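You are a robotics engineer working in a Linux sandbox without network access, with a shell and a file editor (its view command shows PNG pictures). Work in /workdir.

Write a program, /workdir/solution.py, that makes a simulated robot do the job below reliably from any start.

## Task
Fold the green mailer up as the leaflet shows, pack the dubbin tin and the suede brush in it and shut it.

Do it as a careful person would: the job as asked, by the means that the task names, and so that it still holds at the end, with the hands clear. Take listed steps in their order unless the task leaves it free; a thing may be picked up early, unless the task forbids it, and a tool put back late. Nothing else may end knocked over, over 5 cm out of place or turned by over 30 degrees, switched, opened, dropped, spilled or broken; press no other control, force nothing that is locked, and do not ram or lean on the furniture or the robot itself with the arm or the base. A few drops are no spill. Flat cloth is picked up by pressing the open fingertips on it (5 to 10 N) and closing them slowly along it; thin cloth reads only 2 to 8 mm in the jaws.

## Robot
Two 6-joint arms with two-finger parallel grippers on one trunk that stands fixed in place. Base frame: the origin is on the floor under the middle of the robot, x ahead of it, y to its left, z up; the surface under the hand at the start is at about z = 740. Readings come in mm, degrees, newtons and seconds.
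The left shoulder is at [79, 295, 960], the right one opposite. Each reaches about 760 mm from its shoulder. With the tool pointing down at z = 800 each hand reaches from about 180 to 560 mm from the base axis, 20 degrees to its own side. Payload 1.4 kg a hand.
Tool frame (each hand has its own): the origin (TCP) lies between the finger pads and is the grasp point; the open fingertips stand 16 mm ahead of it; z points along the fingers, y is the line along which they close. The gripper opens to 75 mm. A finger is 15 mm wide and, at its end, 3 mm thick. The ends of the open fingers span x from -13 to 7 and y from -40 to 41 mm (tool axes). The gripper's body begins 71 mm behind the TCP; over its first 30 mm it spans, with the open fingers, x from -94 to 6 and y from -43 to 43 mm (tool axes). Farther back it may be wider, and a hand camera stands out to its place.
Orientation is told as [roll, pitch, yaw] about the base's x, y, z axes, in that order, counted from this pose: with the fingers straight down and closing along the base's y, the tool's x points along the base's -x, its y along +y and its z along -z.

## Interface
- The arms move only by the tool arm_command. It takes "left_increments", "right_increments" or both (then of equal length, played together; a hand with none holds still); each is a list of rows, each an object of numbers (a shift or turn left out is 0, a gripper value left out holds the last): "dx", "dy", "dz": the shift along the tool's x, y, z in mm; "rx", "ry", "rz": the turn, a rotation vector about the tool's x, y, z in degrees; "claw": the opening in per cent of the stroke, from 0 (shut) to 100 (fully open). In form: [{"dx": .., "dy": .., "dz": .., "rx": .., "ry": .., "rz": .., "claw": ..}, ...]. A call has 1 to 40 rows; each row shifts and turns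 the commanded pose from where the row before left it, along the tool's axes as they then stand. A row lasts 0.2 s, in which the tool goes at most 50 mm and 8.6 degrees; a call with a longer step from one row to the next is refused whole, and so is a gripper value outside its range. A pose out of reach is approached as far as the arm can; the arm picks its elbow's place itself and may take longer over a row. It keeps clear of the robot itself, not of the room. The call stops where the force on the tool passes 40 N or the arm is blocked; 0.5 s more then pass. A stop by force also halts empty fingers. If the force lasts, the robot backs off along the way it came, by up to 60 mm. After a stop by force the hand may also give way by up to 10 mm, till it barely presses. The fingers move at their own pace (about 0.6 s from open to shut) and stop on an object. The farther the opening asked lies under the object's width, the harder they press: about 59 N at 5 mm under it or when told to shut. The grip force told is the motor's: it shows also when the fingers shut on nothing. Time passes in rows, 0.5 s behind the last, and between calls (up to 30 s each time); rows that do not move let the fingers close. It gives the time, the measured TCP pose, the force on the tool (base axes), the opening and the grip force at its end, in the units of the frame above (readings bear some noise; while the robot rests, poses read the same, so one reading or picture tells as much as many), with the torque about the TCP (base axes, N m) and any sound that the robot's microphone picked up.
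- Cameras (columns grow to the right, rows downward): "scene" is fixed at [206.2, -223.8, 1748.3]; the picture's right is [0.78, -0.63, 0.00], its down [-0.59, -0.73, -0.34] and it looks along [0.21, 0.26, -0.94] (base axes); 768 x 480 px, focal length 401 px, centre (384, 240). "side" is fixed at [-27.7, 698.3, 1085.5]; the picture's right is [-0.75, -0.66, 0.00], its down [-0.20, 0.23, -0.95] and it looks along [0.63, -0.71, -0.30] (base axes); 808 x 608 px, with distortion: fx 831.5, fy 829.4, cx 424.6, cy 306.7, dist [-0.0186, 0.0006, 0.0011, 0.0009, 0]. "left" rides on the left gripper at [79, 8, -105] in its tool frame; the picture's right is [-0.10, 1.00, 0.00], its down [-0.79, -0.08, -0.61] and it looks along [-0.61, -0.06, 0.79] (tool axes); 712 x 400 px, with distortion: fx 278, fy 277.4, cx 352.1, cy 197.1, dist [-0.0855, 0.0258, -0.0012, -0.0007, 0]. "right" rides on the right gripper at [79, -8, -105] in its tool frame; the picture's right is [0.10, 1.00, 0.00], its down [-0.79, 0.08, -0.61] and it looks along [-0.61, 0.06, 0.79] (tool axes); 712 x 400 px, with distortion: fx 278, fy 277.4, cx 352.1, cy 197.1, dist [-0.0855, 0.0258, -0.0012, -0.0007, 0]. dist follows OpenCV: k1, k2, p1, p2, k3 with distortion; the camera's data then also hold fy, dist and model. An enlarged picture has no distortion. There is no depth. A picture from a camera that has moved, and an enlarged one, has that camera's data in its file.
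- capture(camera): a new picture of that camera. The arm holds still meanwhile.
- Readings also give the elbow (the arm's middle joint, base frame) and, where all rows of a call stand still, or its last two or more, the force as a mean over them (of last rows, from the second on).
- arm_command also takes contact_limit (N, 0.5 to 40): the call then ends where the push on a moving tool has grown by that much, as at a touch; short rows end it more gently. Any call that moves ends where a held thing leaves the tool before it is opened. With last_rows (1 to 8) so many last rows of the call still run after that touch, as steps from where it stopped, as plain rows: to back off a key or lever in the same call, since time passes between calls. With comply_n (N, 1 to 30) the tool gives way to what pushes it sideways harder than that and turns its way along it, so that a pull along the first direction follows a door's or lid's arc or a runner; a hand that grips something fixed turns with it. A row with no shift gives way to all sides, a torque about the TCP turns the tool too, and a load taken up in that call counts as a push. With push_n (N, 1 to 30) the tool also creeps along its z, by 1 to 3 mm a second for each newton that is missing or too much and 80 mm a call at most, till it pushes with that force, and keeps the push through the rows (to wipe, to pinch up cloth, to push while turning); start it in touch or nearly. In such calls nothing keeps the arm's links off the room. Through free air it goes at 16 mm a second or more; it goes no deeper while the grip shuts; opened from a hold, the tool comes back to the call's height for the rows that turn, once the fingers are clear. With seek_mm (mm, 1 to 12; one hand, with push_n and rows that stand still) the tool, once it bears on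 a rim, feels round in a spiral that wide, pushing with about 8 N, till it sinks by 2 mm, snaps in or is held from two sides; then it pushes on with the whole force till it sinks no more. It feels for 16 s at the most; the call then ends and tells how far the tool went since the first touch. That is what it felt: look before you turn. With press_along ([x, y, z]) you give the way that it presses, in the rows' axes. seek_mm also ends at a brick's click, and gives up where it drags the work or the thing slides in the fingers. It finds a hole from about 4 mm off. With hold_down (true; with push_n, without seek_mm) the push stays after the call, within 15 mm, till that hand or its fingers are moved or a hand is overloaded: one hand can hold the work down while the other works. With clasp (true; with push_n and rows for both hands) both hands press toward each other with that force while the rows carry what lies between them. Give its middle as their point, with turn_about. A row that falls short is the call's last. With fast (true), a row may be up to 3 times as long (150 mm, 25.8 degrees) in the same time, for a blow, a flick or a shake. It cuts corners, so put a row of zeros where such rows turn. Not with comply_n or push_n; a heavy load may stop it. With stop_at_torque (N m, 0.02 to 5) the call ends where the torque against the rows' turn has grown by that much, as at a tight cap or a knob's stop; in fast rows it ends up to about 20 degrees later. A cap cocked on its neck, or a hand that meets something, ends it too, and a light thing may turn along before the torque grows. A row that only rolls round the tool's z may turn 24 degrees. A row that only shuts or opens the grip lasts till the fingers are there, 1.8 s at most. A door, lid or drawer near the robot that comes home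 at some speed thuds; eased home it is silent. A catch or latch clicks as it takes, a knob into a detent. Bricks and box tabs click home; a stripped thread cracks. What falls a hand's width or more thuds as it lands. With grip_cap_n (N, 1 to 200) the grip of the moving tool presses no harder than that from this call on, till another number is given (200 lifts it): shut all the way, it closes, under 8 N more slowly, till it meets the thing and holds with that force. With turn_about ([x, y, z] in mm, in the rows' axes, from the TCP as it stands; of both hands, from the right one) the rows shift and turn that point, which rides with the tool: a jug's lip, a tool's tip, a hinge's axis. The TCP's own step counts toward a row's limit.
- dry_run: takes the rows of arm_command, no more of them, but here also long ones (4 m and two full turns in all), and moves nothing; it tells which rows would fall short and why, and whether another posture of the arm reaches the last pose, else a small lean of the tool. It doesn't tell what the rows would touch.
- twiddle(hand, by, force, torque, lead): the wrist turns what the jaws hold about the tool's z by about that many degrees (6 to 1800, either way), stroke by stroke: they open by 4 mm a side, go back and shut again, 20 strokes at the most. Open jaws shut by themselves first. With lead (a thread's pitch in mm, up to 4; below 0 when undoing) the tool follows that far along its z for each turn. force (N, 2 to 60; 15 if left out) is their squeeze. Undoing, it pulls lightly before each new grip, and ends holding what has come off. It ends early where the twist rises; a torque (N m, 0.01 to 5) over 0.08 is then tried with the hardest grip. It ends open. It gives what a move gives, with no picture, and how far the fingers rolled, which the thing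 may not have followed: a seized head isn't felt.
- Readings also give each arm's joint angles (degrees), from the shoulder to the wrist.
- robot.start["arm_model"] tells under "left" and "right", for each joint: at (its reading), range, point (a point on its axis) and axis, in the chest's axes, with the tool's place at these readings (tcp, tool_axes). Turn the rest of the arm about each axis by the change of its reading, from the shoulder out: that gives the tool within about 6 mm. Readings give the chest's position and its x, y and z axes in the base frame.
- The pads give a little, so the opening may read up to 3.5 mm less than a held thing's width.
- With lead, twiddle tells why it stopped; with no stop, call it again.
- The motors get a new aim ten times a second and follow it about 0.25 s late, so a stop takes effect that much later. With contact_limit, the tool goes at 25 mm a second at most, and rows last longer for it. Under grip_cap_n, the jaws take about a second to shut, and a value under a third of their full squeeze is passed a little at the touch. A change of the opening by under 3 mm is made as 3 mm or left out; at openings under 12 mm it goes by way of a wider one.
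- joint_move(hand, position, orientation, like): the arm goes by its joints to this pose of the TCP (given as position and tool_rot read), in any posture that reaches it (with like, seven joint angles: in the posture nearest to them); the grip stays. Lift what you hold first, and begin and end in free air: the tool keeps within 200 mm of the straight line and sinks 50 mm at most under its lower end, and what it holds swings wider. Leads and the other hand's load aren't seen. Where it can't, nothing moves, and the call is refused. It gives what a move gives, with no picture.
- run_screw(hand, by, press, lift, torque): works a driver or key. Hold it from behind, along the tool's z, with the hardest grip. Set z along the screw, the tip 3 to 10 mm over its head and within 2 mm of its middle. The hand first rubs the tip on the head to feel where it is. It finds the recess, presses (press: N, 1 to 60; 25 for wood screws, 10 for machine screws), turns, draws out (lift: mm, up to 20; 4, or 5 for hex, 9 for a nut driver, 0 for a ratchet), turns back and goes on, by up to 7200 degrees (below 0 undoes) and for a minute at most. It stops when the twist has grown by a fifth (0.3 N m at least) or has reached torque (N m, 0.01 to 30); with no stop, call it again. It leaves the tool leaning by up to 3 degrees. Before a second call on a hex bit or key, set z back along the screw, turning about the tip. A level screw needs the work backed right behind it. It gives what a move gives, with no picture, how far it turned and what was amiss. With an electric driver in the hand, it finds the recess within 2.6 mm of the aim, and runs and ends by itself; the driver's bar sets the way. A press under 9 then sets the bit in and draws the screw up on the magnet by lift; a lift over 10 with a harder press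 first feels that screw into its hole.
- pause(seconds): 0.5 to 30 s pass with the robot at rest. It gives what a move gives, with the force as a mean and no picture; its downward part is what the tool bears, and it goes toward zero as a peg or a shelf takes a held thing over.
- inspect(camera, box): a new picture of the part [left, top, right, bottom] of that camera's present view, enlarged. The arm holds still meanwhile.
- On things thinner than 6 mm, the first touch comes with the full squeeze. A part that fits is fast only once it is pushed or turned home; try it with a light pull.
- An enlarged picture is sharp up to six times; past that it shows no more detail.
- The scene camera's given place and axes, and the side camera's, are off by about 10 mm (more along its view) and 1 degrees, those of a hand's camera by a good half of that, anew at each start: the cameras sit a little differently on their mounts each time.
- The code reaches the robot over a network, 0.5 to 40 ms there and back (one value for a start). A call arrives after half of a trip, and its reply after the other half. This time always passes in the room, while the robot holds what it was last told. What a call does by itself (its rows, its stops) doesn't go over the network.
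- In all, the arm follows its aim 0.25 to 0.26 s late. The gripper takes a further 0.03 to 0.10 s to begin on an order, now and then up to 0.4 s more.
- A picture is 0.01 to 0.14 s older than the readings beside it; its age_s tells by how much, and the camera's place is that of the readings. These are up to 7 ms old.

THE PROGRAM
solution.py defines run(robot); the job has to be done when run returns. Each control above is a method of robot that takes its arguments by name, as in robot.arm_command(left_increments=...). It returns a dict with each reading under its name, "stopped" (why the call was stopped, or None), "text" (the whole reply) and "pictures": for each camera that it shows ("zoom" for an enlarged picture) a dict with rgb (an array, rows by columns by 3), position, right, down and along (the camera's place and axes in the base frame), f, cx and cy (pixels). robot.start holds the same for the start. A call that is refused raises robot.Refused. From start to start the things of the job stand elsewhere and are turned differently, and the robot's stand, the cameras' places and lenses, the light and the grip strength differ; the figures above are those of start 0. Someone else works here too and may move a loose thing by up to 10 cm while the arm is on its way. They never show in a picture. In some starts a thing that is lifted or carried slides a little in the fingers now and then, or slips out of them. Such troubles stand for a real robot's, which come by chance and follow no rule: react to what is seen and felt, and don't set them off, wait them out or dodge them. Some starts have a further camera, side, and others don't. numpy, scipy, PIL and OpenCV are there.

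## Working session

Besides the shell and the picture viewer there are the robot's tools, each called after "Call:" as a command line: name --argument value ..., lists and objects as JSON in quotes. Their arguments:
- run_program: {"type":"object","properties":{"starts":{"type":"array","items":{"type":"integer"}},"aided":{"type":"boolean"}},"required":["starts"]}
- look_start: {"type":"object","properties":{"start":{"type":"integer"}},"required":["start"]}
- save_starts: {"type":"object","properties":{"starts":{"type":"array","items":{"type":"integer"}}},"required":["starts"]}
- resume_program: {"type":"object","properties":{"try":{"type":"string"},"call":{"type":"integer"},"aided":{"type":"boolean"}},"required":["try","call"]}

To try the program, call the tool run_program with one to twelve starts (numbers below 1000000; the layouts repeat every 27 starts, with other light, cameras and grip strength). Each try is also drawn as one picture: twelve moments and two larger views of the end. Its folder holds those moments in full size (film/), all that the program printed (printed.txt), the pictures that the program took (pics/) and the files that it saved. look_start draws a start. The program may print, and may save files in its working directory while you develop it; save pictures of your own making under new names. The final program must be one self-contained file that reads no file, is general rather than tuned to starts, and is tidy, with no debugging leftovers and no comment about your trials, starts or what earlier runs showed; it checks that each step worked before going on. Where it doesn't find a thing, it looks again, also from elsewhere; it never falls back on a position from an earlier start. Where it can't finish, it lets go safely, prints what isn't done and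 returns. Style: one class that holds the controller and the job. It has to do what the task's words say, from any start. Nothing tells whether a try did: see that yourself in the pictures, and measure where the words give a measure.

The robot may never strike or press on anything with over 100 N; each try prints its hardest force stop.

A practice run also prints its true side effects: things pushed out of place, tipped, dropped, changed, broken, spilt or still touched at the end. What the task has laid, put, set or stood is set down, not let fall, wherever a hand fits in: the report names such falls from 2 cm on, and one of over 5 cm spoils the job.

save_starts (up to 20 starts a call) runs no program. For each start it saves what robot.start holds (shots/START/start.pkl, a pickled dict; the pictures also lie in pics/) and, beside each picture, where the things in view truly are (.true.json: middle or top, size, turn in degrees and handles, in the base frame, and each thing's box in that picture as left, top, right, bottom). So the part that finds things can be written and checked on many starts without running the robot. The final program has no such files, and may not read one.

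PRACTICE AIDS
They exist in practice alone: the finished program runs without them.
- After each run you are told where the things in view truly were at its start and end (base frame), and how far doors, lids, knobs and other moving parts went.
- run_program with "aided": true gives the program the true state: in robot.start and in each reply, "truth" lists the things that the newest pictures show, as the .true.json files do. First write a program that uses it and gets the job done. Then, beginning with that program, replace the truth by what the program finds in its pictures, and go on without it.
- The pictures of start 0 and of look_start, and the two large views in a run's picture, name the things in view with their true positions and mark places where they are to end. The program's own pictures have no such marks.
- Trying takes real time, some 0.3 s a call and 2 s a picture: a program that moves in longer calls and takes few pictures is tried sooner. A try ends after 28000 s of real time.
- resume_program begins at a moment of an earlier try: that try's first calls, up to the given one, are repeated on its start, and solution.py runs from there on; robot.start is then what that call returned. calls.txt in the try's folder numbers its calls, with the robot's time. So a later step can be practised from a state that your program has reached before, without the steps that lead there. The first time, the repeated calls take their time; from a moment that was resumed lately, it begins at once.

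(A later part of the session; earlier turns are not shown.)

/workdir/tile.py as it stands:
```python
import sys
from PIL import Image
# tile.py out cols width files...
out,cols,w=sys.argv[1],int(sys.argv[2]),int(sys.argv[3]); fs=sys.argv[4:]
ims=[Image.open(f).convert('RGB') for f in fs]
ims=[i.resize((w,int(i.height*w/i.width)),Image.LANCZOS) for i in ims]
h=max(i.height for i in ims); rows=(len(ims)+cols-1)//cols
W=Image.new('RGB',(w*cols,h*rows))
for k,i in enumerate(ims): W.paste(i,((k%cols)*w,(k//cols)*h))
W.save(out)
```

```bash
cd /workdir && cat src/e_survey.py; sed -n '/def find_thing/,$p' src/d_vision.py; grep -n "^#\|stopped" runs/089_start20/calls.txt | head -20; sed -n '125,140p' runs/089_start20/calls.txt | cut -c1-300; ls runs/089_start20/pics | tail -20
```

```text
    # ------------------------------------------------------------ keeping track

    def angle(self, name, side=None):
        return self.state[CREASES[f"{HANDS[side]} {name}" if side else name]]

    def ajar(self):
        """How far the lid stands open."""
        return 180 - self.angle("back") - self.angle("lid")

    def disturb(self, *names, side=None):
        """Note that these creases are about to be bent."""
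        self.unsure |= {name if name in CREASES else f"{HANDS[side]} {name}" for name in names}
        self.bent |= self.unsure

    def expect(self, angles, side=None):
        """Note where these creases should have come to rest, for the next survey to start from."""
        for name, angle in angles.items():
            self.state[CREASES[name if name in CREASES else f"{HANDS[side]} {name}"]] = angle

    def in_room(self, points, pose=None):
        pose = self.state if pose is None else pose
        return np.asarray(points, float) @ spin(pose[2]).T + (*pose[:2], BENCH)

    def clear_hands(self):
        for side in sorted(self.busy, key=lambda side: -self.reading(side)[0][2]):
            self.retire(side)

    def survey(self):
        """Find the mailer's place and folds in the scene camera."""
        self.clear_hands()
        self.last_bent = set(self.unsure or self.last_bent)
        self.doubt(POSE, (10, 10, 5))
        self.doubt([CREASES[name] for name in self.bent], 2)
        for margin, search in ((60, (30, 20)), (130, (130, 60)), (300, (300, 180))):
            view = self.enlarge(self.in_room(self.place_samples(self.state)[0]), margin)
            for thorough in (False, True):
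                self.doubt([CREASES[name] for name in self.unsure], 10)
                fit = self.fit_mailer(view, self.unsure, search, thorough) or 0
                self.unsure = self.misfits(view) if fit > GOOD_FIT else set(self.bent)
                if not self.unsure:
                    break
            if fit > GOOD_FIT:
                self.unsure = set()
                return
            self.doubt(POSE, (margin, margin, 30))
        raise LookupError("the mailer cannot be made out")

    def glance(self, side):
        """Set this hand against the mailer from where it now is, and check that the mailer is as it was."""
        view, state, spread = self.capture(side), self.state.copy(), self.spread
        for play, unsure, enough in ((1, (), GOOD_FIT), (2, self.unsure | self.last_bent, 0.78), (3, (), 0.45)):
            self.spread = spread.copy()
            self.doubt(POSE, (1.5, 1.5, 0.7))
            self.doubt([CREASES[name] for name in unsure], 8)
            self.doubt_hand(side, *view["carrier"], 0.25 * play, 0.7 * play)
            fit = self.fit_mailer(view, unsure, thorough=True, enough=enough)
            if fit is None or fit > enough:
                break
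        self.use_frame(self.state, self.mirror)
        refolded = any(abs(self.angle(name) - state[CREASES[name]]) > 20 for name in unsure)
        if (refolded or fit is not None and fit <= enough) and self.tries[self.goal] < 3:
            raise RuntimeError("the mailer is not as it was")

    def review_lid(self):
        """Find the box again, and see from close by how far its lid stands open; from above, that hardly shows."""
        self.clear_hands()
        self.doubt(POSE, (10, 10, 5))
        self.fit_mailer(self.enlarge(self.in_room(self.place_samples(self.state)[0]), 130), (), (110, 24), enough=0.4)
        self.use_frame(self.state)
        self.fly(1, [(0, -120, 180), (0, -90, 135)], tuck_hand(20), 0)
        view, self.last_bent = self.capture(1), {"lid", "tuck"}
        self.doubt(POSE, (2, 2, 1))
        self.doubt([CREASES[name] for name in self.last_bent], 10)
        self.doubt_hand(1, *view["carrier"], 0.25, 0.7)
        self.fit_mailer(view, self.last_bent, thorough=True, enough=0.45)
        self.clear_hands()

    def spot(self, name):
        """Find the tin or the brush: where it last was, else anywhere, else from other places of the arms."""
        if name in self.things:
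            last = self.things[name]
            view = self.enlarge(np.array([(*last[:2], BENCH)]), 150)
            contrast, pose = self.find_thing(view, name, last, 90)
            if contrast > 1:
                self.things[name] = pose
                return
        for place in (None, (240, 480), (420, 170), (430, 430)):
            views = [self.scene] if place is None and name not in self.things else []
            if place:
                for side in HANDS:
                    self.place_arm(side, np.array([place[0], -side * place[1], 215.0]))
                    self.busy.add(side)
                    views.append(self.capture(side))
            contrast, pose = max((self.find_thing(view, name, (500, 0), 400) for view in (*views, self.capture())),
                                 key=lambda match: match[0])
            if contrast > 1:
                self.things[name] = pose
                return
        raise LookupError(f"the {name} cannot be found")

    def check_packed(self, name):
        """Look where a thing has come to lie, and note its place if that is in the box."""
        self.spot(name)
        place = spin(-self.state[2]) @ (self.things[name] - self.state[POSE])
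        if (abs(place[:2]) < (82, 52)).all():
            self.contents[name] = place
            del self.things[name]

    def get_bearings(self):
        """Find the blank, tie all three cameras to it, and map the bench."""
        self.scene = self.prepare(self.robot.start["pictures"]["scene"])
        views = [self.scene]
        for side in HANDS:
            self.jaws(side, 75)
            self.place_arm(side, np.array([310.0, -400.0 * side, 215.0]))
        views.append(self.capture())
        if not any((self.fit_mailer(view, search=(300, 180)) or 0) > GOOD_FIT for view in views[::-1]):
            raise LookupError("the mailer cannot be found")
        self.survey()
        for side in HANDS:
            for back in (50, 110, 0):
                centre = self.in_room(BLANK_CENTRE)
                place = (np.clip(centre[0] - back, 290, 430), -side * np.clip(70 - side * centre[1], 10, 250), 150)
                self.use_frame((0, 0, 0))
                self.fly(side, place, lean(0, 0, 180))
                view = self.capture(side)
                if self.calibrate_mount(side, view) and (self.fit_mailer(view) or 0) > GOOD_FIT:
                    break
                self.survey()
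            self.retire(side)
            views += [view, self.capture(side)]
        self.survey()
        for name in THINGS:
            self.spot(name)
        self.map_bench(views)

    def map_bench(self, views):
        """The bench's edges, the room on it, and the places where the mailer is worked on."""
        for view in views:
            self.note_bench(view)
        bare = cv2.morphologyEx(self.bare.astype(np.uint8), cv2.MORPH_OPEN, np.ones((5, 5), np.uint8))
        xs, ys = self.cells[..., 0], self.cells[..., 1]
        movable = np.zeros_like(bare)
        solids = [self.in_room(np.c_[outline, outline[:, 0] * 0]) for *_, outline in PANELS.values()]
        solids += [self.in_room(np.c_[THINGS[name][0], THINGS[name][0][:, 0] * 0], pose)
                   for name, pose in self.things.items()]
        for solid in solids:
            cv2.fillConvexPoly(movable, np.round((solid[:, :2] - ROOM[0]) / CELL).astype(np.int32)[:, ::-1], 1)
        top, step = (bare | movable).astype(float), np.repeat([1, -1], 8)
        self.edge = xs[np.convolve(top[:90, abs(ys[0]) < 280].mean(1), step, "same").argmax(), 0]
        near = (xs[:, 0] > self.edge) & (xs[:, 0] < self.edge + 260)
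        self.end = ys[0, np.where(ys[0] > 200, np.convolve(top[near].mean(0), step, "same"), 0).argmin()]
        free = bare | cv2.dilate(movable, np.ones((11, 11), np.uint8)) | (xs < self.edge + 16) | (ys > self.end - 16)
        free = cv2.morphologyEx(free, cv2.MORPH_CLOSE, np.ones((9, 9), np.uint8))
        self.room = cv2.distanceTransform(free, cv2.DIST_L2, 5) * CELL
        blocked = free == 0
        back = xs[blocked & (abs(ys) < 150)].min(initial=900)
        x = min(max(420, self.edge + 100), max(back - BLANK_RADIUS - 20, self.edge + 100))
        right = ys[blocked & (abs(xs - x) < 110) & (ys < -100)].max(initial=-600)
        self.hub = np.array([x, np.clip((self.end + right) / 2, -50, 50)])
        self.desk = np.array([445.0, self.hub[1]])
        x = max(x, min(410, back - 200))
        places = {1: (x, max(0, right + 405), 180), -1: (x, min(0, self.end - 280), 0)}
        self.lead = min(HANDS, key=lambda side: abs(wrap(places[side][2] - self.state[2]))
                        + 20 * side + 999 * (abs(places[side][1]) > 115))
        self.berth = np.array(places[self.lead])

    def clearance(self, points):
        """How far these points lie from what must stay where it is."""
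        return self.pick(self.room, ((points[..., :2] - ROOM[0]) / CELL)[..., ::-1].reshape(-1, 1, 2)).reshape(
            points.shape[:-1])

    def from_brink(self, points):
        return np.minimum(points[..., 0] - self.edge, self.end - points[..., 1])

    def twist(self, side, points, rotations):
        """How far the hand's camera is turned from facing the shoulder."""
        home, camera = self.shoulder(side)[:2] - points[..., :2], rotations[..., 0]
        return abs(wrap(np.degrees(np.arctan2(home[..., 1], home[..., 0]) - np.arctan2(camera[..., 1], camera[..., 0]))))

    def can_work(self, side, points, rotations, stretch=0):
        """Whether the hand can be at these points of the bench without meeting the shoulder or the trunk."""
        tips = np.concatenate([points[..., :2], points[..., :1] * 0 + BENCH + 10], -1)
        clear = (tips + rotations @ (100, 0, -150))[..., 0] > self.chest[0] + 170
        clear &= (self.posture(side, tips, rotations)[0] > REACH[0] + 23) & (self.twist(side, tips, rotations) < 95)
        return clear & (self.overreach(side, tips, rotations) < stretch)
    def find_thing(self, view, name, centre, reach, floor=0):
        """Contrast and pose of the best match for the tin or the brush within reach of centre."""
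        outline, heights = THINGS[name]
        image, height = self.colour_of(view, name), floor + np.mean(heights)
        yaws = np.arange(0, 180, 9) if name == "brush" else np.zeros(1)
        for cell in (3.0, 1.0):
            low = np.array(centre[:2]) - reach - 100
            grid = self.top_view(view, image, low, low + 2 * (reach + 100), cell, height)
            matches = []
            for yaw in yaws:
                solid = np.array([(*corner, floor + z) for corner in outline for z in heights]) @ spin(yaw).T
                mask = self.shadow(view, [solid + (*centre[:2], BENCH)], centre[:2], cell, height)
                contrast, place = self.best_match(grid, mask, round(7 / cell))
                matches.append((contrast, *(low + place * cell), yaw))
            contrast, *centre = max(matches)
            yaws, reach = centre[2] + np.arange(-8, 9, 2) * (name == "brush"), 15
        return contrast, np.array(centre)

    def note_bench(self, view):
        """Add the bare wood that this view shows to the map of the bench."""
        wood = self.top_view(view, self.colour_of(view, "bench"), *ROOM, CELL) > 0
        eye = self.camera(view, self.state)[0]
        self.bare |= wood & (np.linalg.norm(self.cells - eye[:2], axis=-1) < 1.3 * (eye[2] - BENCH))
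114_scene.json
114_scene.png
117_right.json
117_right.png
120_left.json
120_left.png
121_scene.json
121_scene.png
124_right.json
124_right.png
127_left.json
127_left.png
128_scene.json
128_scene.png
131_right.json
131_right.png
134_left.json
134_left.png
135_scene.json
135_scene.png
```

```bash
cd /workdir && grep -n "" runs/089_start20/calls.txt | sed -n '104,118p' | cut -c1-260; cat runs/089_start20/printed.txt | cut -c1-300 | tail; ls runs/089_start20/pics | grep png | tr '\n' ' '; cat src/dev.py | cut -c1-220
```

```text
104:104 147.0 s capture
105:105 148.4 s joint_move
106:106 149.5 s pause
107:107 149.5 s capture
108:108 149.6 s capture
109:109 151.2 s joint_move
110:110 152.2 s pause
111:111 152.2 s capture
112:112 153.4 s joint_move
113:113 154.4 s pause
114:114 154.5 s capture
115:115 154.5 s capture
116:116 156.4 s arm_command
117:117 157.2 s joint_move
118:118 158.5 s arm_command
000_left.png 000_right.png 000_scene.png 000_side.png 005_scene.png 006_zoom.png 010_right.png 016_right.png 019_left.png 025_left.png 026_zoom.png 027_scene.png 028_scene.png 031_left.png 038_left.png 055_zoom.png 056_zoom.png 066_zoom.png 067_zoom.png 071_right.png 085_zoom.png 089_right.png 097_right.png 112_zoom.png 113_zoom.png 114_scene.png 117_right.png 120_left.png 121_scene.png 124_right.png 127_left.png 128_scene.png 131_right.png 134_left.png 135_scene.png 

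import pickle, time, traceback, base64, zlib, sys
np.set_printoptions(precision=1, suppress=True, linewidth=200)
TN={'front':'front wall','back':'back wall','lid':'lid','tuck':'tuck flap'}
for w in ('left','right'): TN.update({f'{w} front ear':f'{w} front ear',f'{w} back ear':f'{w} back ear',f'{w} outer':f'{w} outer wall',f'{w} top':f'{w} wall top',f'{w} inner':f'{w} inner wall',f'{w} wing':f'{w} lid wing'
SH={n:{'front':'F','back':'B','lid':'lid','tuck':'tk'}.get(n) or ''.join(w[0] for w in n.split()) for n in CREASES}
class Spy:
    def __init__(s,r): s.r=r; s.start=r.start; s.Refused=r.Refused; s.n=0; s.d=None
    def __getattr__(s,k):
        def f(**kw):
            o=getattr(s.r,k)(**kw); s.n+=1; s.d.note(o); return o
        return f
class Dev(MailerPacker):
    def __init__(s,robot):
        s.f=open('log.txt','w',buffering=1); s.T={}; s.shown={}; s.t=0; s.k=0; s.nv=0; s.goal=''
        spy=Spy(robot); spy.d=s; super().__init__(spy); s.note(robot.start)
    def log(s,*a): print(*a,file=s.f)
    def note(s,r):
        s.t=r.get('t',s.t); s.T.update({t['name']:t for t in r.get('truth',[])})
    def true(s):
        o={SH[k]:round(s.T['green mailer '+n]['now']) for k,n in TN.items() if 'green mailer '+n in s.T}; m=s.T.get('green mailer')
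        if m: o['M']='%d,%d,%d'%(*m['centre'][:2],m['yaw'])+(',t%d'%m['tilt'] if m['tilt'] else '')
        return o
    def delta(s):
        now=s.true(); now['in']=s.inside() or 0; o=' '.join(f'{k}={v}' for k,v in now.items() if v!=s.shown.get(k,0)); s.shown=now; return o
    def line(s,side,tag):
        fr=sys._getframe(2); names=[]
        while fr and fr.f_code.co_name not in('attempt','run'): names.append(fr.f_code.co_name); fr=fr.f_back
        names=[n for n in names[::-1][1:] if n not in('move','shift')]
        f=lambda v:' '.join('%.0f'%(x+0) for x in np.round(v)+0.); a=s.tip(side)
        F=s.basis.T@np.array(s.reply[HANDS[side]+'_contact_force']); r=s.reply
        s.log(f"  [{s.t:.0f}] {HANDS[side][0]} {'.'.join(names)[:14]}{tag} ({f(a)}) e({f(s.aim(side)-a)}) F({f(F)}) o{s.opening(side):.0f}{' H%.0f'%np.linalg.norm(r[HANDS[-side]+'_contact_force']) if -side in s.busy else
    def send(s,side,rows,**o):
        try: return super().send(side,rows,**o)
        finally: s.line(side,'')
    def wait(s,t):
        super().wait(t)
        if t>.5: s.log(f'  wait {t} |',s.delta())
    def overlay(s,v,tag):
        im=v['colour'].astype(np.uint8).copy(); i,px,w=s.green_edges(v,s.state); ok=s.edge_profiles(v,px,w,np.arange(-1.5,1.6)).max(1,initial=0)>.35
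        for q,k in zip(px,ok): cv2.circle(im,tuple(map(int,q*8)),10,(255,255,0) if k else (255,0,0),-1,cv2.LINE_AA,3)
        cv2.putText(im,f'{s.nv} {tag}',(5,20),0,.6,(255,255,255),2); cv2.imwrite(f'o{s.nv}.jpg',im[...,::-1])
    def prepare(s,p,side=0):
        v=super().prepare(p,side); v['raw']=p; return v
    def fit_mailer(s,v,unsure=(),search=None,thorough=False,enough=GOOD_FIT):
        s.nv+=1; before=(s.state.copy(),s.spread.copy()); t=time.process_time(); side=v['side']
        tip0=side and s.tip(side); q=super().fit_mailer(v,unsure,search,thorough,enough)
        raw={k:a for k,a in v['raw'].items() if k!='rgb'}; raw['png']=cv2.imencode('.png',np.ascontiguousarray(v['raw']['rgb']))[1]
        pickle.dump(dict(raw=raw,side=side,reply={k:a for k,a in s.reply.items() if k not in('pictures','truth')},mount=s.mount,before=before,unsure=set(unsure),search=search,T=s.T,after=s.state),open(f'f{s.nv}.pkl','wb'
        s.overlay(v,f"{HANDS.get(side,'scene')} {q or 0:.2f} {s.goal}"); T=s.true(); m=s.T.get('green mailer'); e=''
        if m: e='dM(%.0f %.0f %.1f)'%(*(s.state[:2]-m['centre'][:2]),wrap(s.state[2]-m['yaw']))
        bad=' '.join(f'{SH[n]}:{s.state[k]:.0f}/{T[SH[n]]}' for n,k in CREASES.items() if SH[n] in T and n[-3:] not in('top','ner') and abs(s.state[k]-T[SH[n]])>(3 if n in LONG_ARMED else 7))
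        for w in('left','right'):
            a=s.state[CREASES[w+' top']]+s.state[CREASES[w+' inner']]; b=T.get(w[0]+'t',0)+T.get(w[0]+'i',0)
            if abs(a-b)>12: bad+=f' {w[0]}sum:{a:.0f}/{b}'
        s.log(f"{'  ' if side else ' '}fit{s.nv} {HANDS.get(side,'scene')} q{q or 0:.2f}/{s.agreement(v,s.state)[1]} {e}",s.state[JOINTS[side]] if side else '',bad and 'OFF '+bad,('THOROUGH '+','.join(SH[n] for n in unsu
        return q
    def find_thing(s,v,name,c,reach,floor=0):
        o=super().find_thing(v,name,c,reach,floor); t=s.T.get({'tin':'dubbin tin','brush':'suede brush'}[name])
        s.log(f"  find {name} {HANDS.get(v['side'],'scene')} c{o[0]:.2f} {o[1]}",*(['true',t['centre'],t['yaw'],t['tilt']] if t else [])); return o
    def inside(s):
        m=s.T.get('green mailer'); o=''
        for n in ('dubbin tin','suede brush'):
            if m and n in s.T:
                p=spin(-m['yaw'])@(np.array(s.T[n]['centre'])-[*m['centre'][:2],740])
                if abs(p[0])<100 and abs(p[1])<70: o+=' %s(%.0f %.0f %.0f %s)'%(n.split()[1],*p,'%.0f'%wrap(s.T[n]['yaw']-m['yaw']-90,180) if 'brush' in n else '')
        return o
    KEEP=('command','bent','last_bent','gap','brush_seated','mount','busy','holding','clicks','state','spread','unsure','wood','things','contents','tries','edge','end','room','hub','desk','lead','berth','point','goal','k
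    def get_bearings(s):
        if RESUME:
            D=pickle.loads(zlib.decompress(base64.b64decode(RESUME))); p=D.pop('scene'); p['rgb']=np.zeros(p.pop('shape'),np.uint8); s.__dict__.update(D); s.arms=D['arms']; s.room=s.room.astype(np.float32); s.scene=s.pre
        super().get_bearings(); cv2.imwrite('room.png',np.dstack([np.minimum(s.room*3,255),s.bare*90,s.bare*90])[::-1,::-1].astype(np.uint8))
        s.log('BEARINGS edge',s.edge,'end',s.end,'hub',s.hub,'desk',s.desk,'berth',s.berth,'mount',*s.mount.values(),'err',s.state[19:31])
    def next_step(s):
        D={k:getattr(s,k) for k in s.KEEP if hasattr(s,k)}; D['arms']=s.arms; D['room']=np.minimum(s.room,255).astype(np.uint8); p=s.scene['raw']; D['scene']={**{k:a for k,a in p.items() if k!='rgb'},'shape':p['rgb'].sha
        pickle.dump((s.t,D),open(f's{s.k}.pkl','wb'))
        st=super().next_step(); s.log(f"#{s.k} t{s.t:.1f} [{' '.join(f'{k}={v}' for k,v in s.true().items() if v not in (0,1,-1))}]{s.inside()} ->",st and st[0]); s.k+=1
        if st and STOP and any(w in st[0] for w in STOP.split('|')) or s.k>LAST: raise SystemExit
        return st
def run(robot):
    if RESUME: robot.start.setdefault('arm_model',None); robot.start.setdefault('chest position',[0,0,960])
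    d=Dev(robot); t=time.time(); import builtins
    globals()['print']=lambda *a,file=None:builtins.print(*([] if file else ['!!']),*a,file=d.f)
    try: d.run()
    except SystemExit: pass
    except Exception: d.log('!! EXC',traceback.format_exc()[-900:])
    d.log('END t%.0f calls %d wall %.0f'%(d.t,d.robot.n,time.time()-t))
```

```bash
cd /workdir && python3 tile.py t.png 2 700 runs/089_start20/pics/089_right.png runs/089_start20/pics/097_right.png runs/089_start20/pics/113_zoom.png runs/089_start20/pics/131_right.png
```

```text
(no output)
```

View /workdir/t.png

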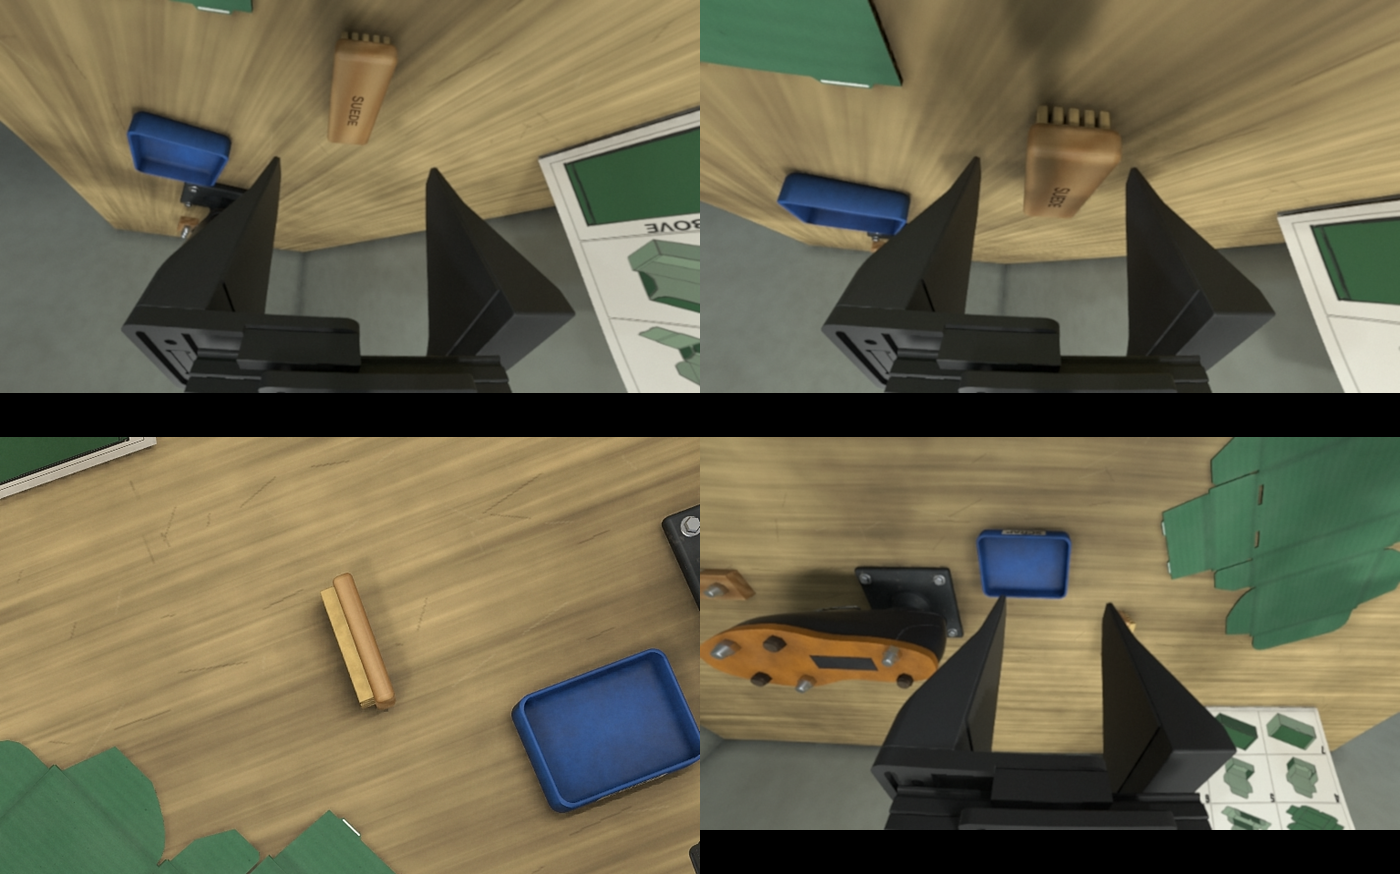

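```bash
cd /workdir && for s in 0 25 9; do echo "== $s"; grep -v '^ ' runs/089_start$s/log.txt | cut -c1-190 | sed 's/ *M=/ M=/' | grep -v BEARINGS; done
```

```text
== 0
#0 t22.9 [ M=410,142,-117] -> set the brush aside
#1 t62.7 [ M=410,142,-117] -> turn the blank by up to 90 degrees
#2 t90.0 [ M=361,122,-160] -> turn the blank by up to 30 degrees
#3 t110.3 [ M=379,89,-179] -> slide the blank between the hands
#4 t132.7 [ M=409,89,180] -> lift the tuck flap
#5 t173.9 [lid=18 M=409,89,180] -> break the walls' creases
#6 t243.4 [F=20 B=26 lid=22 M=403,95,-179] -> raise the front wall
#7 t304.4 [F=87 B=26 lid=22 lfe=-12 rfe=-12 M=403,95,-179] -> raise the back wall
#8 t359.1 [F=83 B=67 lfe=-12 rfe=-12 M=393,177,-173] -> slide the blank back between the hands
#9 t383.4 [F=83 B=59 lfe=-12 rfe=-12 M=423,101,-172] -> raise the back wall
#10 t442.3 [F=83 B=85 lfe=-12 lbe=-6 rfe=-12 rbe=-6 M=422,114,-174] -> turn the box to face the robot
#11 t469.9 [F=83 B=86 lid=3 lfe=-12 lbe=-6 rfe=-12 rbe=-6 M=452,58,-90] -> fold the right ears in
#12 t536.9 [F=77 B=74 lid=3 lfe=-12 lbe=-6 rfe=92 rbe=84 M=452,58,-90] -> fold the left ears in
#13 t602.8 [F=77 B=75 lid=3 lfe=90 lbe=85 rfe=92 rbe=84 M=452,57,-90] -> curl the right flap
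#14 t650.7 [F=77 B=75 lid=2 lfe=90 lbe=85 rfe=92 rbe=84 rt=8 ri=12 M=449,59,-90] -> square the walls for the right side
#15 t707.0 [F=88 B=85 lfe=90 lbe=85 rfe=92 rbe=84 rt=8 ri=12 M=450,59,-89] -> raise the right wall
#16 t762.0 [F=87 B=84 lfe=90 lbe=85 rfe=92 rbe=84 ro=51 rt=52 ri=14 M=448,61,-89] -> roll the right wall in
#17 t823.4 [F=88 B=88 lfe=90 lbe=85 rfe=89 rbe=89 ro=90 rt=81 ri=98 M=446,62,-89] -> curl the left flap
#18 t871.4 [F=88 B=88 lfe=90 lbe=85 lt=15 li=9 rfe=89 rbe=89 ro=90 rt=81 ri=98 M=443,58,-89] -> raise the left wall
#19 t925.4 [F=88 B=88 lfe=89 lbe=85 lo=49 lt=53 li=10 rfe=89 rbe=89 ro=90 rt=81 ri=98 M=438,54,-90] -> roll the left wall in
#20 t988.8 [F=89 B=89 lfe=89 lbe=89 lo=90 lt=81 li=98 rfe=90 rbe=90 ro=90 rt=81 ri=98 M=435,52,-90] -> pack the brush
!! pack the brush: the brush is not where it was
#21 t1011.4 [F=89 B=89 lfe=89 lbe=89 lo=90 lt=81 li=98 rfe=90 rbe=90 ro=90 rt=81 ri=98 M=435,52,-90] -> pack the brush
!! pack the brush: the brush is not where it was
#22 t1029.2 [F=89 B=89 lfe=89 lbe=89 lo=90 lt=81 li=98 rfe=90 rbe=90 ro=90 rt=81 ri=98 M=435,52,-90] -> pack the brush
#23 t1076.0 [F=89 B=89 lid=-2 lfe=90 lbe=90 lo=90 lt=81 li=98 rfe=90 rbe=90 ro=90 rt=81 ri=98 M=439,53,-92] brush(31 4 15 3) -> pack the tin
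#24 t1112.1 [F=89 B=89 lid=-2 lfe=90 lbe=89 lo=90 lt=81 li=98 rfe=90 rbe=90 ro=90 rt=81 ri=98 M=439,53,-92] tin(-26 -9 13 ) brush(31 4 15 3) -> fold the right wing
#25 t1177.5 [F=90 B=91 lid=3 lfe=90 lbe=90 lo=90 lt=81 li=98 rfe=90 rbe=90 ro=90 rt=81 ri=98 rw=103 M=448,56,-91] tin(-25 -12 13 ) brush(31 1 15 3) -> fold the left wing
#26 t1242.9 [F=90 B=90 lid=3 lfe=90 lbe=90 lo=90 lt=81 li=98 lw=102 rfe=90 rbe=90 ro=90 rt=81 ri=98 rw=102 M=454,52,-91] tin(-26 -16 13 ) brush(30 -3 15 2) -> turn the box sideways
#27 t1269.1 [F=90 B=91 lid=3 lfe=90 lbe=90 lo=90 lt=81 li=98 lw=102 rfe=90 rbe=90 ro=90 rt=81 ri=98 rw=102 M=433,5,0] tin(-41 -24 13 ) brush(19 -4 15 -1) -> push the brush back
#28 t1288.4 [F=90 B=91 lid=3 lfe=90 lbe=90 lo=90 lt=81 li=98 lw=102 rfe=90 rbe=90 ro=90 rt=81 ri=98 rw=102 M=433,5,0] tin(-41 -24 13 ) brush(19 -2 15 -1) -> bend the tuck flap
#29 t1337.4 [F=90 B=90 lid=2 tk=52 lfe=90 lbe=90 lo=90 lt=81 li=98 lw=102 rfe=90 rbe=90 ro=90 rt=81 ri=98 rw=102 M=436,3,1] tin(-41 -23 13 ) brush(20 -3 15 -2) -> close the lid
#30 t1393.3 [F=90 B=92 lid=73 tk=101 lfe=90 lbe=90 lo=90 lt=81 li=98 lw=102 rfe=90 rbe=90 ro=90 rt=81 ri=98 rw=102 M=439,2,2] tin(-42 -24 13 ) brush(19 -3 15 -2) -> press the lid home
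#31 t1466.7 [F=89 B=89 lid=80 tk=96 lfe=89 lbe=89 lo=90 lt=82 li=98 lw=102 rfe=89 rbe=90 ro=90 rt=81 ri=98 rw=102 M=439,2,2] tin(-42 -24 13 ) brush(19 -1 15 -1) -> press the lid home
#32 t1540.3 [F=89 B=89 lid=82 tk=95 lfe=89 lbe=89 lo=90 lt=82 li=98 lw=102 rfe=89 rbe=90 ro=90 rt=81 ri=98 rw=102 M=439,2,2] tin(-40 -24 13 ) brush(19 -1 15 -1) -> press the lid home
#33 t1613.9 [F=89 B=89 lid=82 tk=95 lfe=89 lbe=89 lo=90 lt=82 li=98 lw=102 rfe=89 rbe=90 ro=90 rt=81 ri=98 rw=102 M=439,2,2] tin(-40 -23 13 ) brush(19 -1 15 -1) -> press the lid home
#34 t1687.6 [F=89 B=89 lid=82 tk=95 lfe=89 lbe=89 lo=90 lt=82 li=98 lw=102 rfe=89 rbe=90 ro=90 rt=81 ri=98 rw=102 M=440,3,2] tin(-41 -24 13 ) brush(18 -2 15 -1) -> press the lid home
#35 t1738.1 [F=89 B=91 lid=92 tk=88 lfe=90 lbe=90 lo=90 lt=82 li=98 lw=102 rfe=90 rbe=90 ro=90 rt=81 ri=98 rw=102 M=440,3,2] tin(-41 -23 13 ) brush(19 -2 15 -1) -> None
!! The mailer is folded, packed and shut.
END t1738 calls 971 wall 2000
== 25
#0 t22.2 [ M=389,-166,-31] -> set the brush aside
#1 t57.6 [ M=389,-166,-31] -> turn the blank by up to 60 degrees
#2 t82.1 [ M=421,-128,-11] -> slide the blank between the hands
#3 t105.3 [ M=425,-8,-18] -> turn the blank by up to 30 degrees
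#4 t125.4 [ M=438,-37,-2] -> slide the blank between the hands
#5 t147.1 [ M=427,-2,-3] -> lift the tuck flap
#6 t188.8 [lid=22 M=427,-2,-3] -> break the walls' creases
#7 t261.6 [F=20 B=30 lid=24 tk=-2 M=426,-6,-4] -> raise the front wall
#8 t321.0 [F=39 B=30 lid=24 tk=-2 M=426,-6,-3] -> raise the front wall
#9 t378.2 [F=88 B=30 lid=24 tk=-2 lfe=-14 rfe=-14 M=426,-6,-3] -> raise the back wall
#10 t436.5 [F=81 B=87 tk=-5 lfe=-14 lbe=-12 rfe=-14 rbe=-12 M=425,-13,-3] -> turn the box to face the robot
#11 t462.4 [F=81 B=88 lid=3 tk=-2 lfe=-14 lbe=-12 rfe=-14 rbe=-12 M=456,-24,-90] -> fold the right ears in
#12 t524.7 [F=79 B=78 lid=3 tk=-2 lfe=-14 lbe=-12 rfe=94 rbe=85 M=456,-23,-90] -> fold the left ears in
#13 t586.6 [F=78 B=78 lid=2 tk=-2 lfe=92 lbe=86 rfe=94 rbe=85 M=455,-24,-90] -> curl the right flap
#14 t633.3 [F=78 B=78 lid=2 tk=-2 lfe=92 lbe=85 rfe=94 rbe=85 rt=17 ri=9 M=452,-21,-90] -> square the walls for the right side
#15 t692.5 [F=88 B=88 lid=2 tk=-2 lfe=92 lbe=85 rfe=94 rbe=85 rt=17 ri=9 M=451,-21,-90] -> raise the right wall
#16 t746.7 [F=88 B=86 lid=2 tk=-2 lfe=92 lbe=85 rfe=94 rbe=85 ro=51 rt=48 ri=10 M=447,-17,-90] -> raise the right wall
#17 t801.9 [F=88 B=86 lid=2 tk=-2 lfe=92 lbe=85 rfe=94 rbe=85 ro=52 rt=52 ri=10 M=443,-15,-90] -> roll the right wall in
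#18 t860.2 [F=88 B=88 lid=2 tk=-2 lfe=92 lbe=85 rfe=89 rbe=89 ro=90 rt=80 ri=99 M=443,-15,-90] -> curl the left flap
#19 t907.3 [F=88 B=88 tk=-2 lfe=92 lbe=85 lt=8 li=12 rfe=89 rbe=89 ro=90 rt=80 ri=99 M=441,-17,-90] -> raise the left wall
#20 t963.0 [F=88 B=88 tk=-2 lfe=90 lbe=86 lo=50 lt=53 li=14 rfe=89 rbe=89 ro=90 rt=80 ri=99 M=438,-18,-90] -> roll the left wall in
#21 t1017.3 [F=89 B=89 tk=-2 lfe=90 lbe=90 lo=90 lt=80 li=99 rfe=90 rbe=90 ro=90 rt=80 ri=99 M=439,-18,-90] -> pack the brush
#22 t1064.3 [F=89 B=89 lid=-3 tk=-3 lfe=90 lbe=90 lo=90 lt=80 li=99 rfe=90 rbe=90 ro=90 rt=80 ri=99 M=464,-28,-132] brush(31 -6 15 45) -> turn the box to face the robot
#23 t1107.5 [F=89 B=90 lid=3 tk=-2 lfe=90 lbe=90 lo=90 lt=80 li=99 rfe=90 rbe=90 ro=90 rt=80 ri=99 M=442,-23,-92] brush(30 6 15 50) -> pack the tin
#24 t1167.1 [F=89 B=90 tk=-2 lfe=90 lbe=90 lo=90 lt=80 li=99 rfe=90 rbe=90 ro=90 rt=80 ri=99 M=442,-23,-92] tin(-25 16 28 ) brush(30 7 15 49) -> fold the right wing
#25 t1232.6 [F=90 B=91 lid=3 tk=-2 lfe=90 lbe=90 lo=90 lt=80 li=99 rfe=90 rbe=90 ro=90 rt=80 ri=98 rw=102 M=448,-22,-91] tin(-24 13 27 ) brush(30 6 15 46) -> fold the left wing
#26 t1301.3 [F=90 B=91 lid=3 tk=-2 lfe=90 lbe=90 lo=90 lt=80 li=99 lw=102 rfe=90 rbe=90 ro=90 rt=80 ri=98 rw=102 M=456,-25,-93] tin(-24 9 25 ) brush(31 5 15 45) -> turn the box sideways
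#27 t1328.4 [F=90 B=91 lid=3 tk=-2 lfe=90 lbe=90 lo=90 lt=80 li=99 lw=102 rfe=90 rbe=90 ro=90 rt=80 ri=98 rw=102 M=427,-10,-2] tin(-26 5 24 ) brush(31 3 15 42) -> push the brush back
#28 t1352.2 [F=90 B=91 lid=3 tk=-2 lfe=90 lbe=90 lo=90 lt=80 li=99 lw=102 rfe=90 rbe=90 ro=90 rt=80 ri=98 rw=102 M=433,14,4] tin(-26 5 13 ) brush(33 5 15 41) -> bend the tuck flap
#29 t1406.6 [F=90 B=90 tk=54 lfe=90 lbe=90 lo=90 lt=80 li=99 lw=102 rfe=90 rbe=90 ro=90 rt=80 ri=98 rw=102 M=438,15,4] tin(-25 5 13 ) brush(33 5 15 41) -> close the lid
#30 t1465.7 [F=90 B=91 lid=68 tk=102 lfe=90 lbe=90 lo=90 lt=80 li=99 lw=102 rfe=90 rbe=90 ro=90 rt=80 ri=98 rw=102 M=443,18,4] tin(-27 4 13 ) brush(32 4 15 42) -> press the lid home
#31 t1540.8 [F=89 B=90 lid=78 tk=97 lfe=90 lbe=90 lo=90 lt=80 li=99 lw=102 rfe=90 rbe=90 ro=90 rt=80 ri=98 rw=102 M=443,18,4] tin(-28 3 13 ) brush(26 4 15 37) -> press the lid home
#32 t1616.2 [F=89 B=89 lid=82 tk=96 lfe=90 lbe=90 lo=90 lt=80 li=99 lw=102 rfe=90 rbe=90 ro=90 rt=80 ri=98 rw=114 M=443,18,4] tin(-32 2 13 ) brush(19 3 15 33) -> press the lid home
!! press the lid home: the fingertip does not meet the lid
#33 t1652.4 [F=89 B=91 lid=92 tk=88 lfe=90 lbe=90 lo=90 lt=80 li=99 lw=102 rfe=90 rbe=90 ro=90 rt=80 ri=98 rw=102 M=443,18,4] tin(-32 1 13 ) brush(19 3 15 32) -> press the lid home
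!! press the lid home: the fingertip does not meet the lid
#34 t1678.4 [F=89 B=91 lid=92 tk=88 lfe=90 lbe=90 lo=90 lt=80 li=99 lw=102 rfe=90 rbe=90 ro=90 rt=80 ri=98 rw=102 M=443,18,4] tin(-32 1 13 ) brush(19 3 15 32) -> press the lid home
!! press the lid home: the fingertip does not meet the lid
#35 t1704.5 [F=89 B=91 lid=92 tk=88 lfe=90 lbe=90 lo=90 lt=80 li=99 lw=102 rfe=90 rbe=90 ro=90 rt=80 ri=98 rw=102 M=443,18,4] tin(-32 1 13 ) brush(19 3 15 32) -> press the lid home
!! Not done: could not press the lid home (5 tries were not enough); the steps after that are left undone.
END t1704 calls 943 wall 1938
== 9
#0 t23.2 [ M=351,6,-82] -> set the tin aside
#1 t50.5 [ M=351,6,-82] -> set the brush aside
#2 t81.9 [ M=351,6,-82] -> turn the blank by up to 90 degrees
#3 t107.9 [ M=314,36,-36] -> turn the blank by up to 60 degrees
#4 t132.5 [ M=355,93,-1] -> set the tin aside
#5 t163.0 [ M=355,93,-1] -> slide the blank between the hands
#6 t185.7 [ M=408,20,1] -> lift the tuck flap
#7 t227.8 [lid=21 M=408,20,1] -> break the walls' creases
#8 t301.2 [F=22 B=32 lid=24 tk=-3 M=409,16,1] -> raise the front wall
#9 t359.6 [F=87 B=32 lid=24 tk=-3 lfe=-13 rfe=-13 M=409,16,1] -> raise the back wall
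#10 t414.8 [F=83 B=87 tk=-6 lfe=-13 lbe=-11 rfe=-13 rbe=-11 M=409,10,1] -> turn the box to face the robot
#11 t441.9 [F=83 B=88 lid=3 tk=-3 lfe=-13 lbe=-11 rfe=-13 rbe=-11 M=450,-17,-88] -> fold the right ears in
#12 t502.9 [F=77 B=77 lid=3 tk=-3 lfe=-13 lbe=-11 rfe=93 rbe=83 M=450,-17,-88] -> fold the left ears in
#13 t564.1 [F=77 B=76 lid=2 tk=-3 lfe=88 lbe=81 rfe=93 rbe=83 M=449,-17,-88] -> curl the right flap
#14 t609.8 [F=77 B=76 lid=2 tk=-3 lfe=88 lbe=81 rfe=92 rbe=82 rt=16 ri=8 M=447,-16,-88] -> square the walls for the right side
#15 t662.8 [F=88 B=88 tk=-3 lfe=88 lbe=81 rfe=92 rbe=82 rt=16 ri=8 M=448,-16,-88] -> raise the right wall
#16 t717.6 [F=87 B=85 tk=-3 lfe=88 lbe=81 rfe=92 rbe=83 ro=50 rt=54 ri=9 M=446,-15,-88] -> roll the right wall in
#17 t778.0 [F=88 B=88 tk=-3 lfe=88 lbe=81 rfe=89 rbe=89 ro=90 rt=80 ri=99 M=446,-15,-88] -> curl the left flap
#18 t825.3 [F=88 B=88 tk=-3 lfe=88 lbe=81 lt=15 li=6 rfe=89 rbe=89 ro=90 rt=80 ri=99 M=444,-17,-88] -> raise the left wall
#19 t879.8 [F=88 B=88 tk=-3 lfe=88 lbe=85 lo=49 lt=53 li=7 rfe=89 rbe=89 ro=90 rt=80 ri=99 M=441,-19,-88] -> roll the left wall in
#20 t936.3 [F=89 B=89 tk=-3 lfe=90 lbe=89 lo=90 lt=80 li=99 rfe=90 rbe=90 ro=90 rt=80 ri=99 M=440,-19,-88] -> pack the brush
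#21 t984.0 [F=89 B=89 lid=-3 tk=-3 lfe=90 lbe=90 lo=90 lt=80 li=99 rfe=90 rbe=90 ro=90 rt=80 ri=99 M=451,-24,-106] brush(24 -1 15 18) -> turn the box to face the robot
#22 t1006.6 [F=89 B=90 lid=3 tk=-3 lfe=90 lbe=90 lo=90 lt=80 li=99 rfe=90 rbe=90 ro=90 rt=80 ri=99 M=446,-10,-90] brush(24 -0 15 17) -> pack the tin
#23 t1046.2 [F=89 B=90 lid=3 tk=-3 lfe=90 lbe=90 lo=90 lt=80 li=99 rfe=90 rbe=90 ro=90 rt=80 ri=99 M=446,-10,-90] tin(-22 -15 13 ) brush(31 1 15 14) -> fold the right wing
#24 t1110.9 [F=90 B=91 lid=3 tk=-3 lfe=90 lbe=90 lo=90 lt=80 li=99 rfe=90 rbe=90 ro=90 rt=80 ri=99 rw=102 M=452,-9,-89] tin(-22 -18 13 ) brush(31 -1 15 14) -> fold the left wing
#25 t1174.6 [F=90 B=91 lid=3 tk=-3 lfe=90 lbe=90 lo=90 lt=80 li=99 lw=102 rfe=90 rbe=90 ro=90 rt=80 ri=99 rw=102 M=457,-11,-89] tin(-23 -19 13 ) brush(30 -2 15 14) -> turn the box sideways
#26 t1200.2 [F=90 B=91 lid=3 tk=-3 lfe=90 lbe=90 lo=90 lt=80 li=98 lw=102 rfe=90 rbe=90 ro=90 rt=80 ri=99 rw=102 M=426,10,0] tin(-32 -24 13 ) brush(24 -2 15 10) -> push the brush back
#27 t1221.8 [F=90 B=91 lid=3 tk=-3 lfe=90 lbe=90 lo=90 lt=80 li=98 lw=102 rfe=90 rbe=90 ro=90 rt=80 ri=99 rw=102 M=426,11,0] tin(-32 -25 13 ) brush(23 2 15 10) -> bend the tuck flap
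#28 t1266.1 [F=90 B=90 tk=55 lfe=90 lbe=90 lo=90 lt=80 li=98 lw=102 rfe=90 rbe=90 ro=90 rt=80 ri=99 rw=102 M=428,10,1] tin(-32 -23 13 ) brush(23 3 15 10) -> close the lid
#29 t1323.9 [F=90 B=92 lid=71 tk=102 lfe=90 lbe=90 lo=90 lt=81 li=98 lw=102 rfe=90 rbe=90 ro=90 rt=80 ri=99 rw=102 M=431,14,3] tin(-34 -24 13 ) brush(22 2 15 10) -> press the lid home
#30 t1397.2 [F=89 B=89 lid=82 tk=95 lfe=90 lbe=90 lo=90 lt=81 li=98 lw=102 rfe=90 rbe=90 ro=90 rt=80 ri=99 rw=102 M=431,14,3] tin(-33 -24 13 ) brush(22 2 15 10) -> press the lid home
#31 t1470.7 [F=89 B=89 lid=82 tk=95 lfe=89 lbe=90 lo=90 lt=81 li=98 lw=102 rfe=90 rbe=90 ro=90 rt=80 ri=99 rw=102 M=431,14,3] tin(-33 -23 13 ) brush(23 2 15 10) -> press the lid home
#32 t1544.2 [F=89 B=89 lid=82 tk=95 lfe=89 lbe=90 lo=90 lt=81 li=98 lw=102 rfe=89 rbe=90 ro=90 rt=80 ri=99 rw=102 M=431,15,3] tin(-33 -24 13 ) brush(23 1 15 10) -> press the lid home
!! press the lid home: the fingertip does not meet the lid
#33 t1610.7 [F=89 B=91 lid=92 tk=88 lfe=90 lbe=90 lo=90 lt=81 li=98 lw=102 rfe=90 rbe=90 ro=90 rt=80 ri=99 rw=102 M=431,15,3] tin(-33 -22 13 ) brush(23 1 15 10) -> press the lid home
#34 t1645.8 [F=89 B=91 lid=92 tk=88 lfe=90 lbe=90 lo=90 lt=81 li=98 lw=102 rfe=90 rbe=90 ro=90 rt=80 ri=99 rw=102 M=431,15,3] tin(-33 -22 13 ) brush(23 1 15 10) -> None
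!! The mailer is folded, packed and shut.
END t1646 calls 934 wall 1908
```

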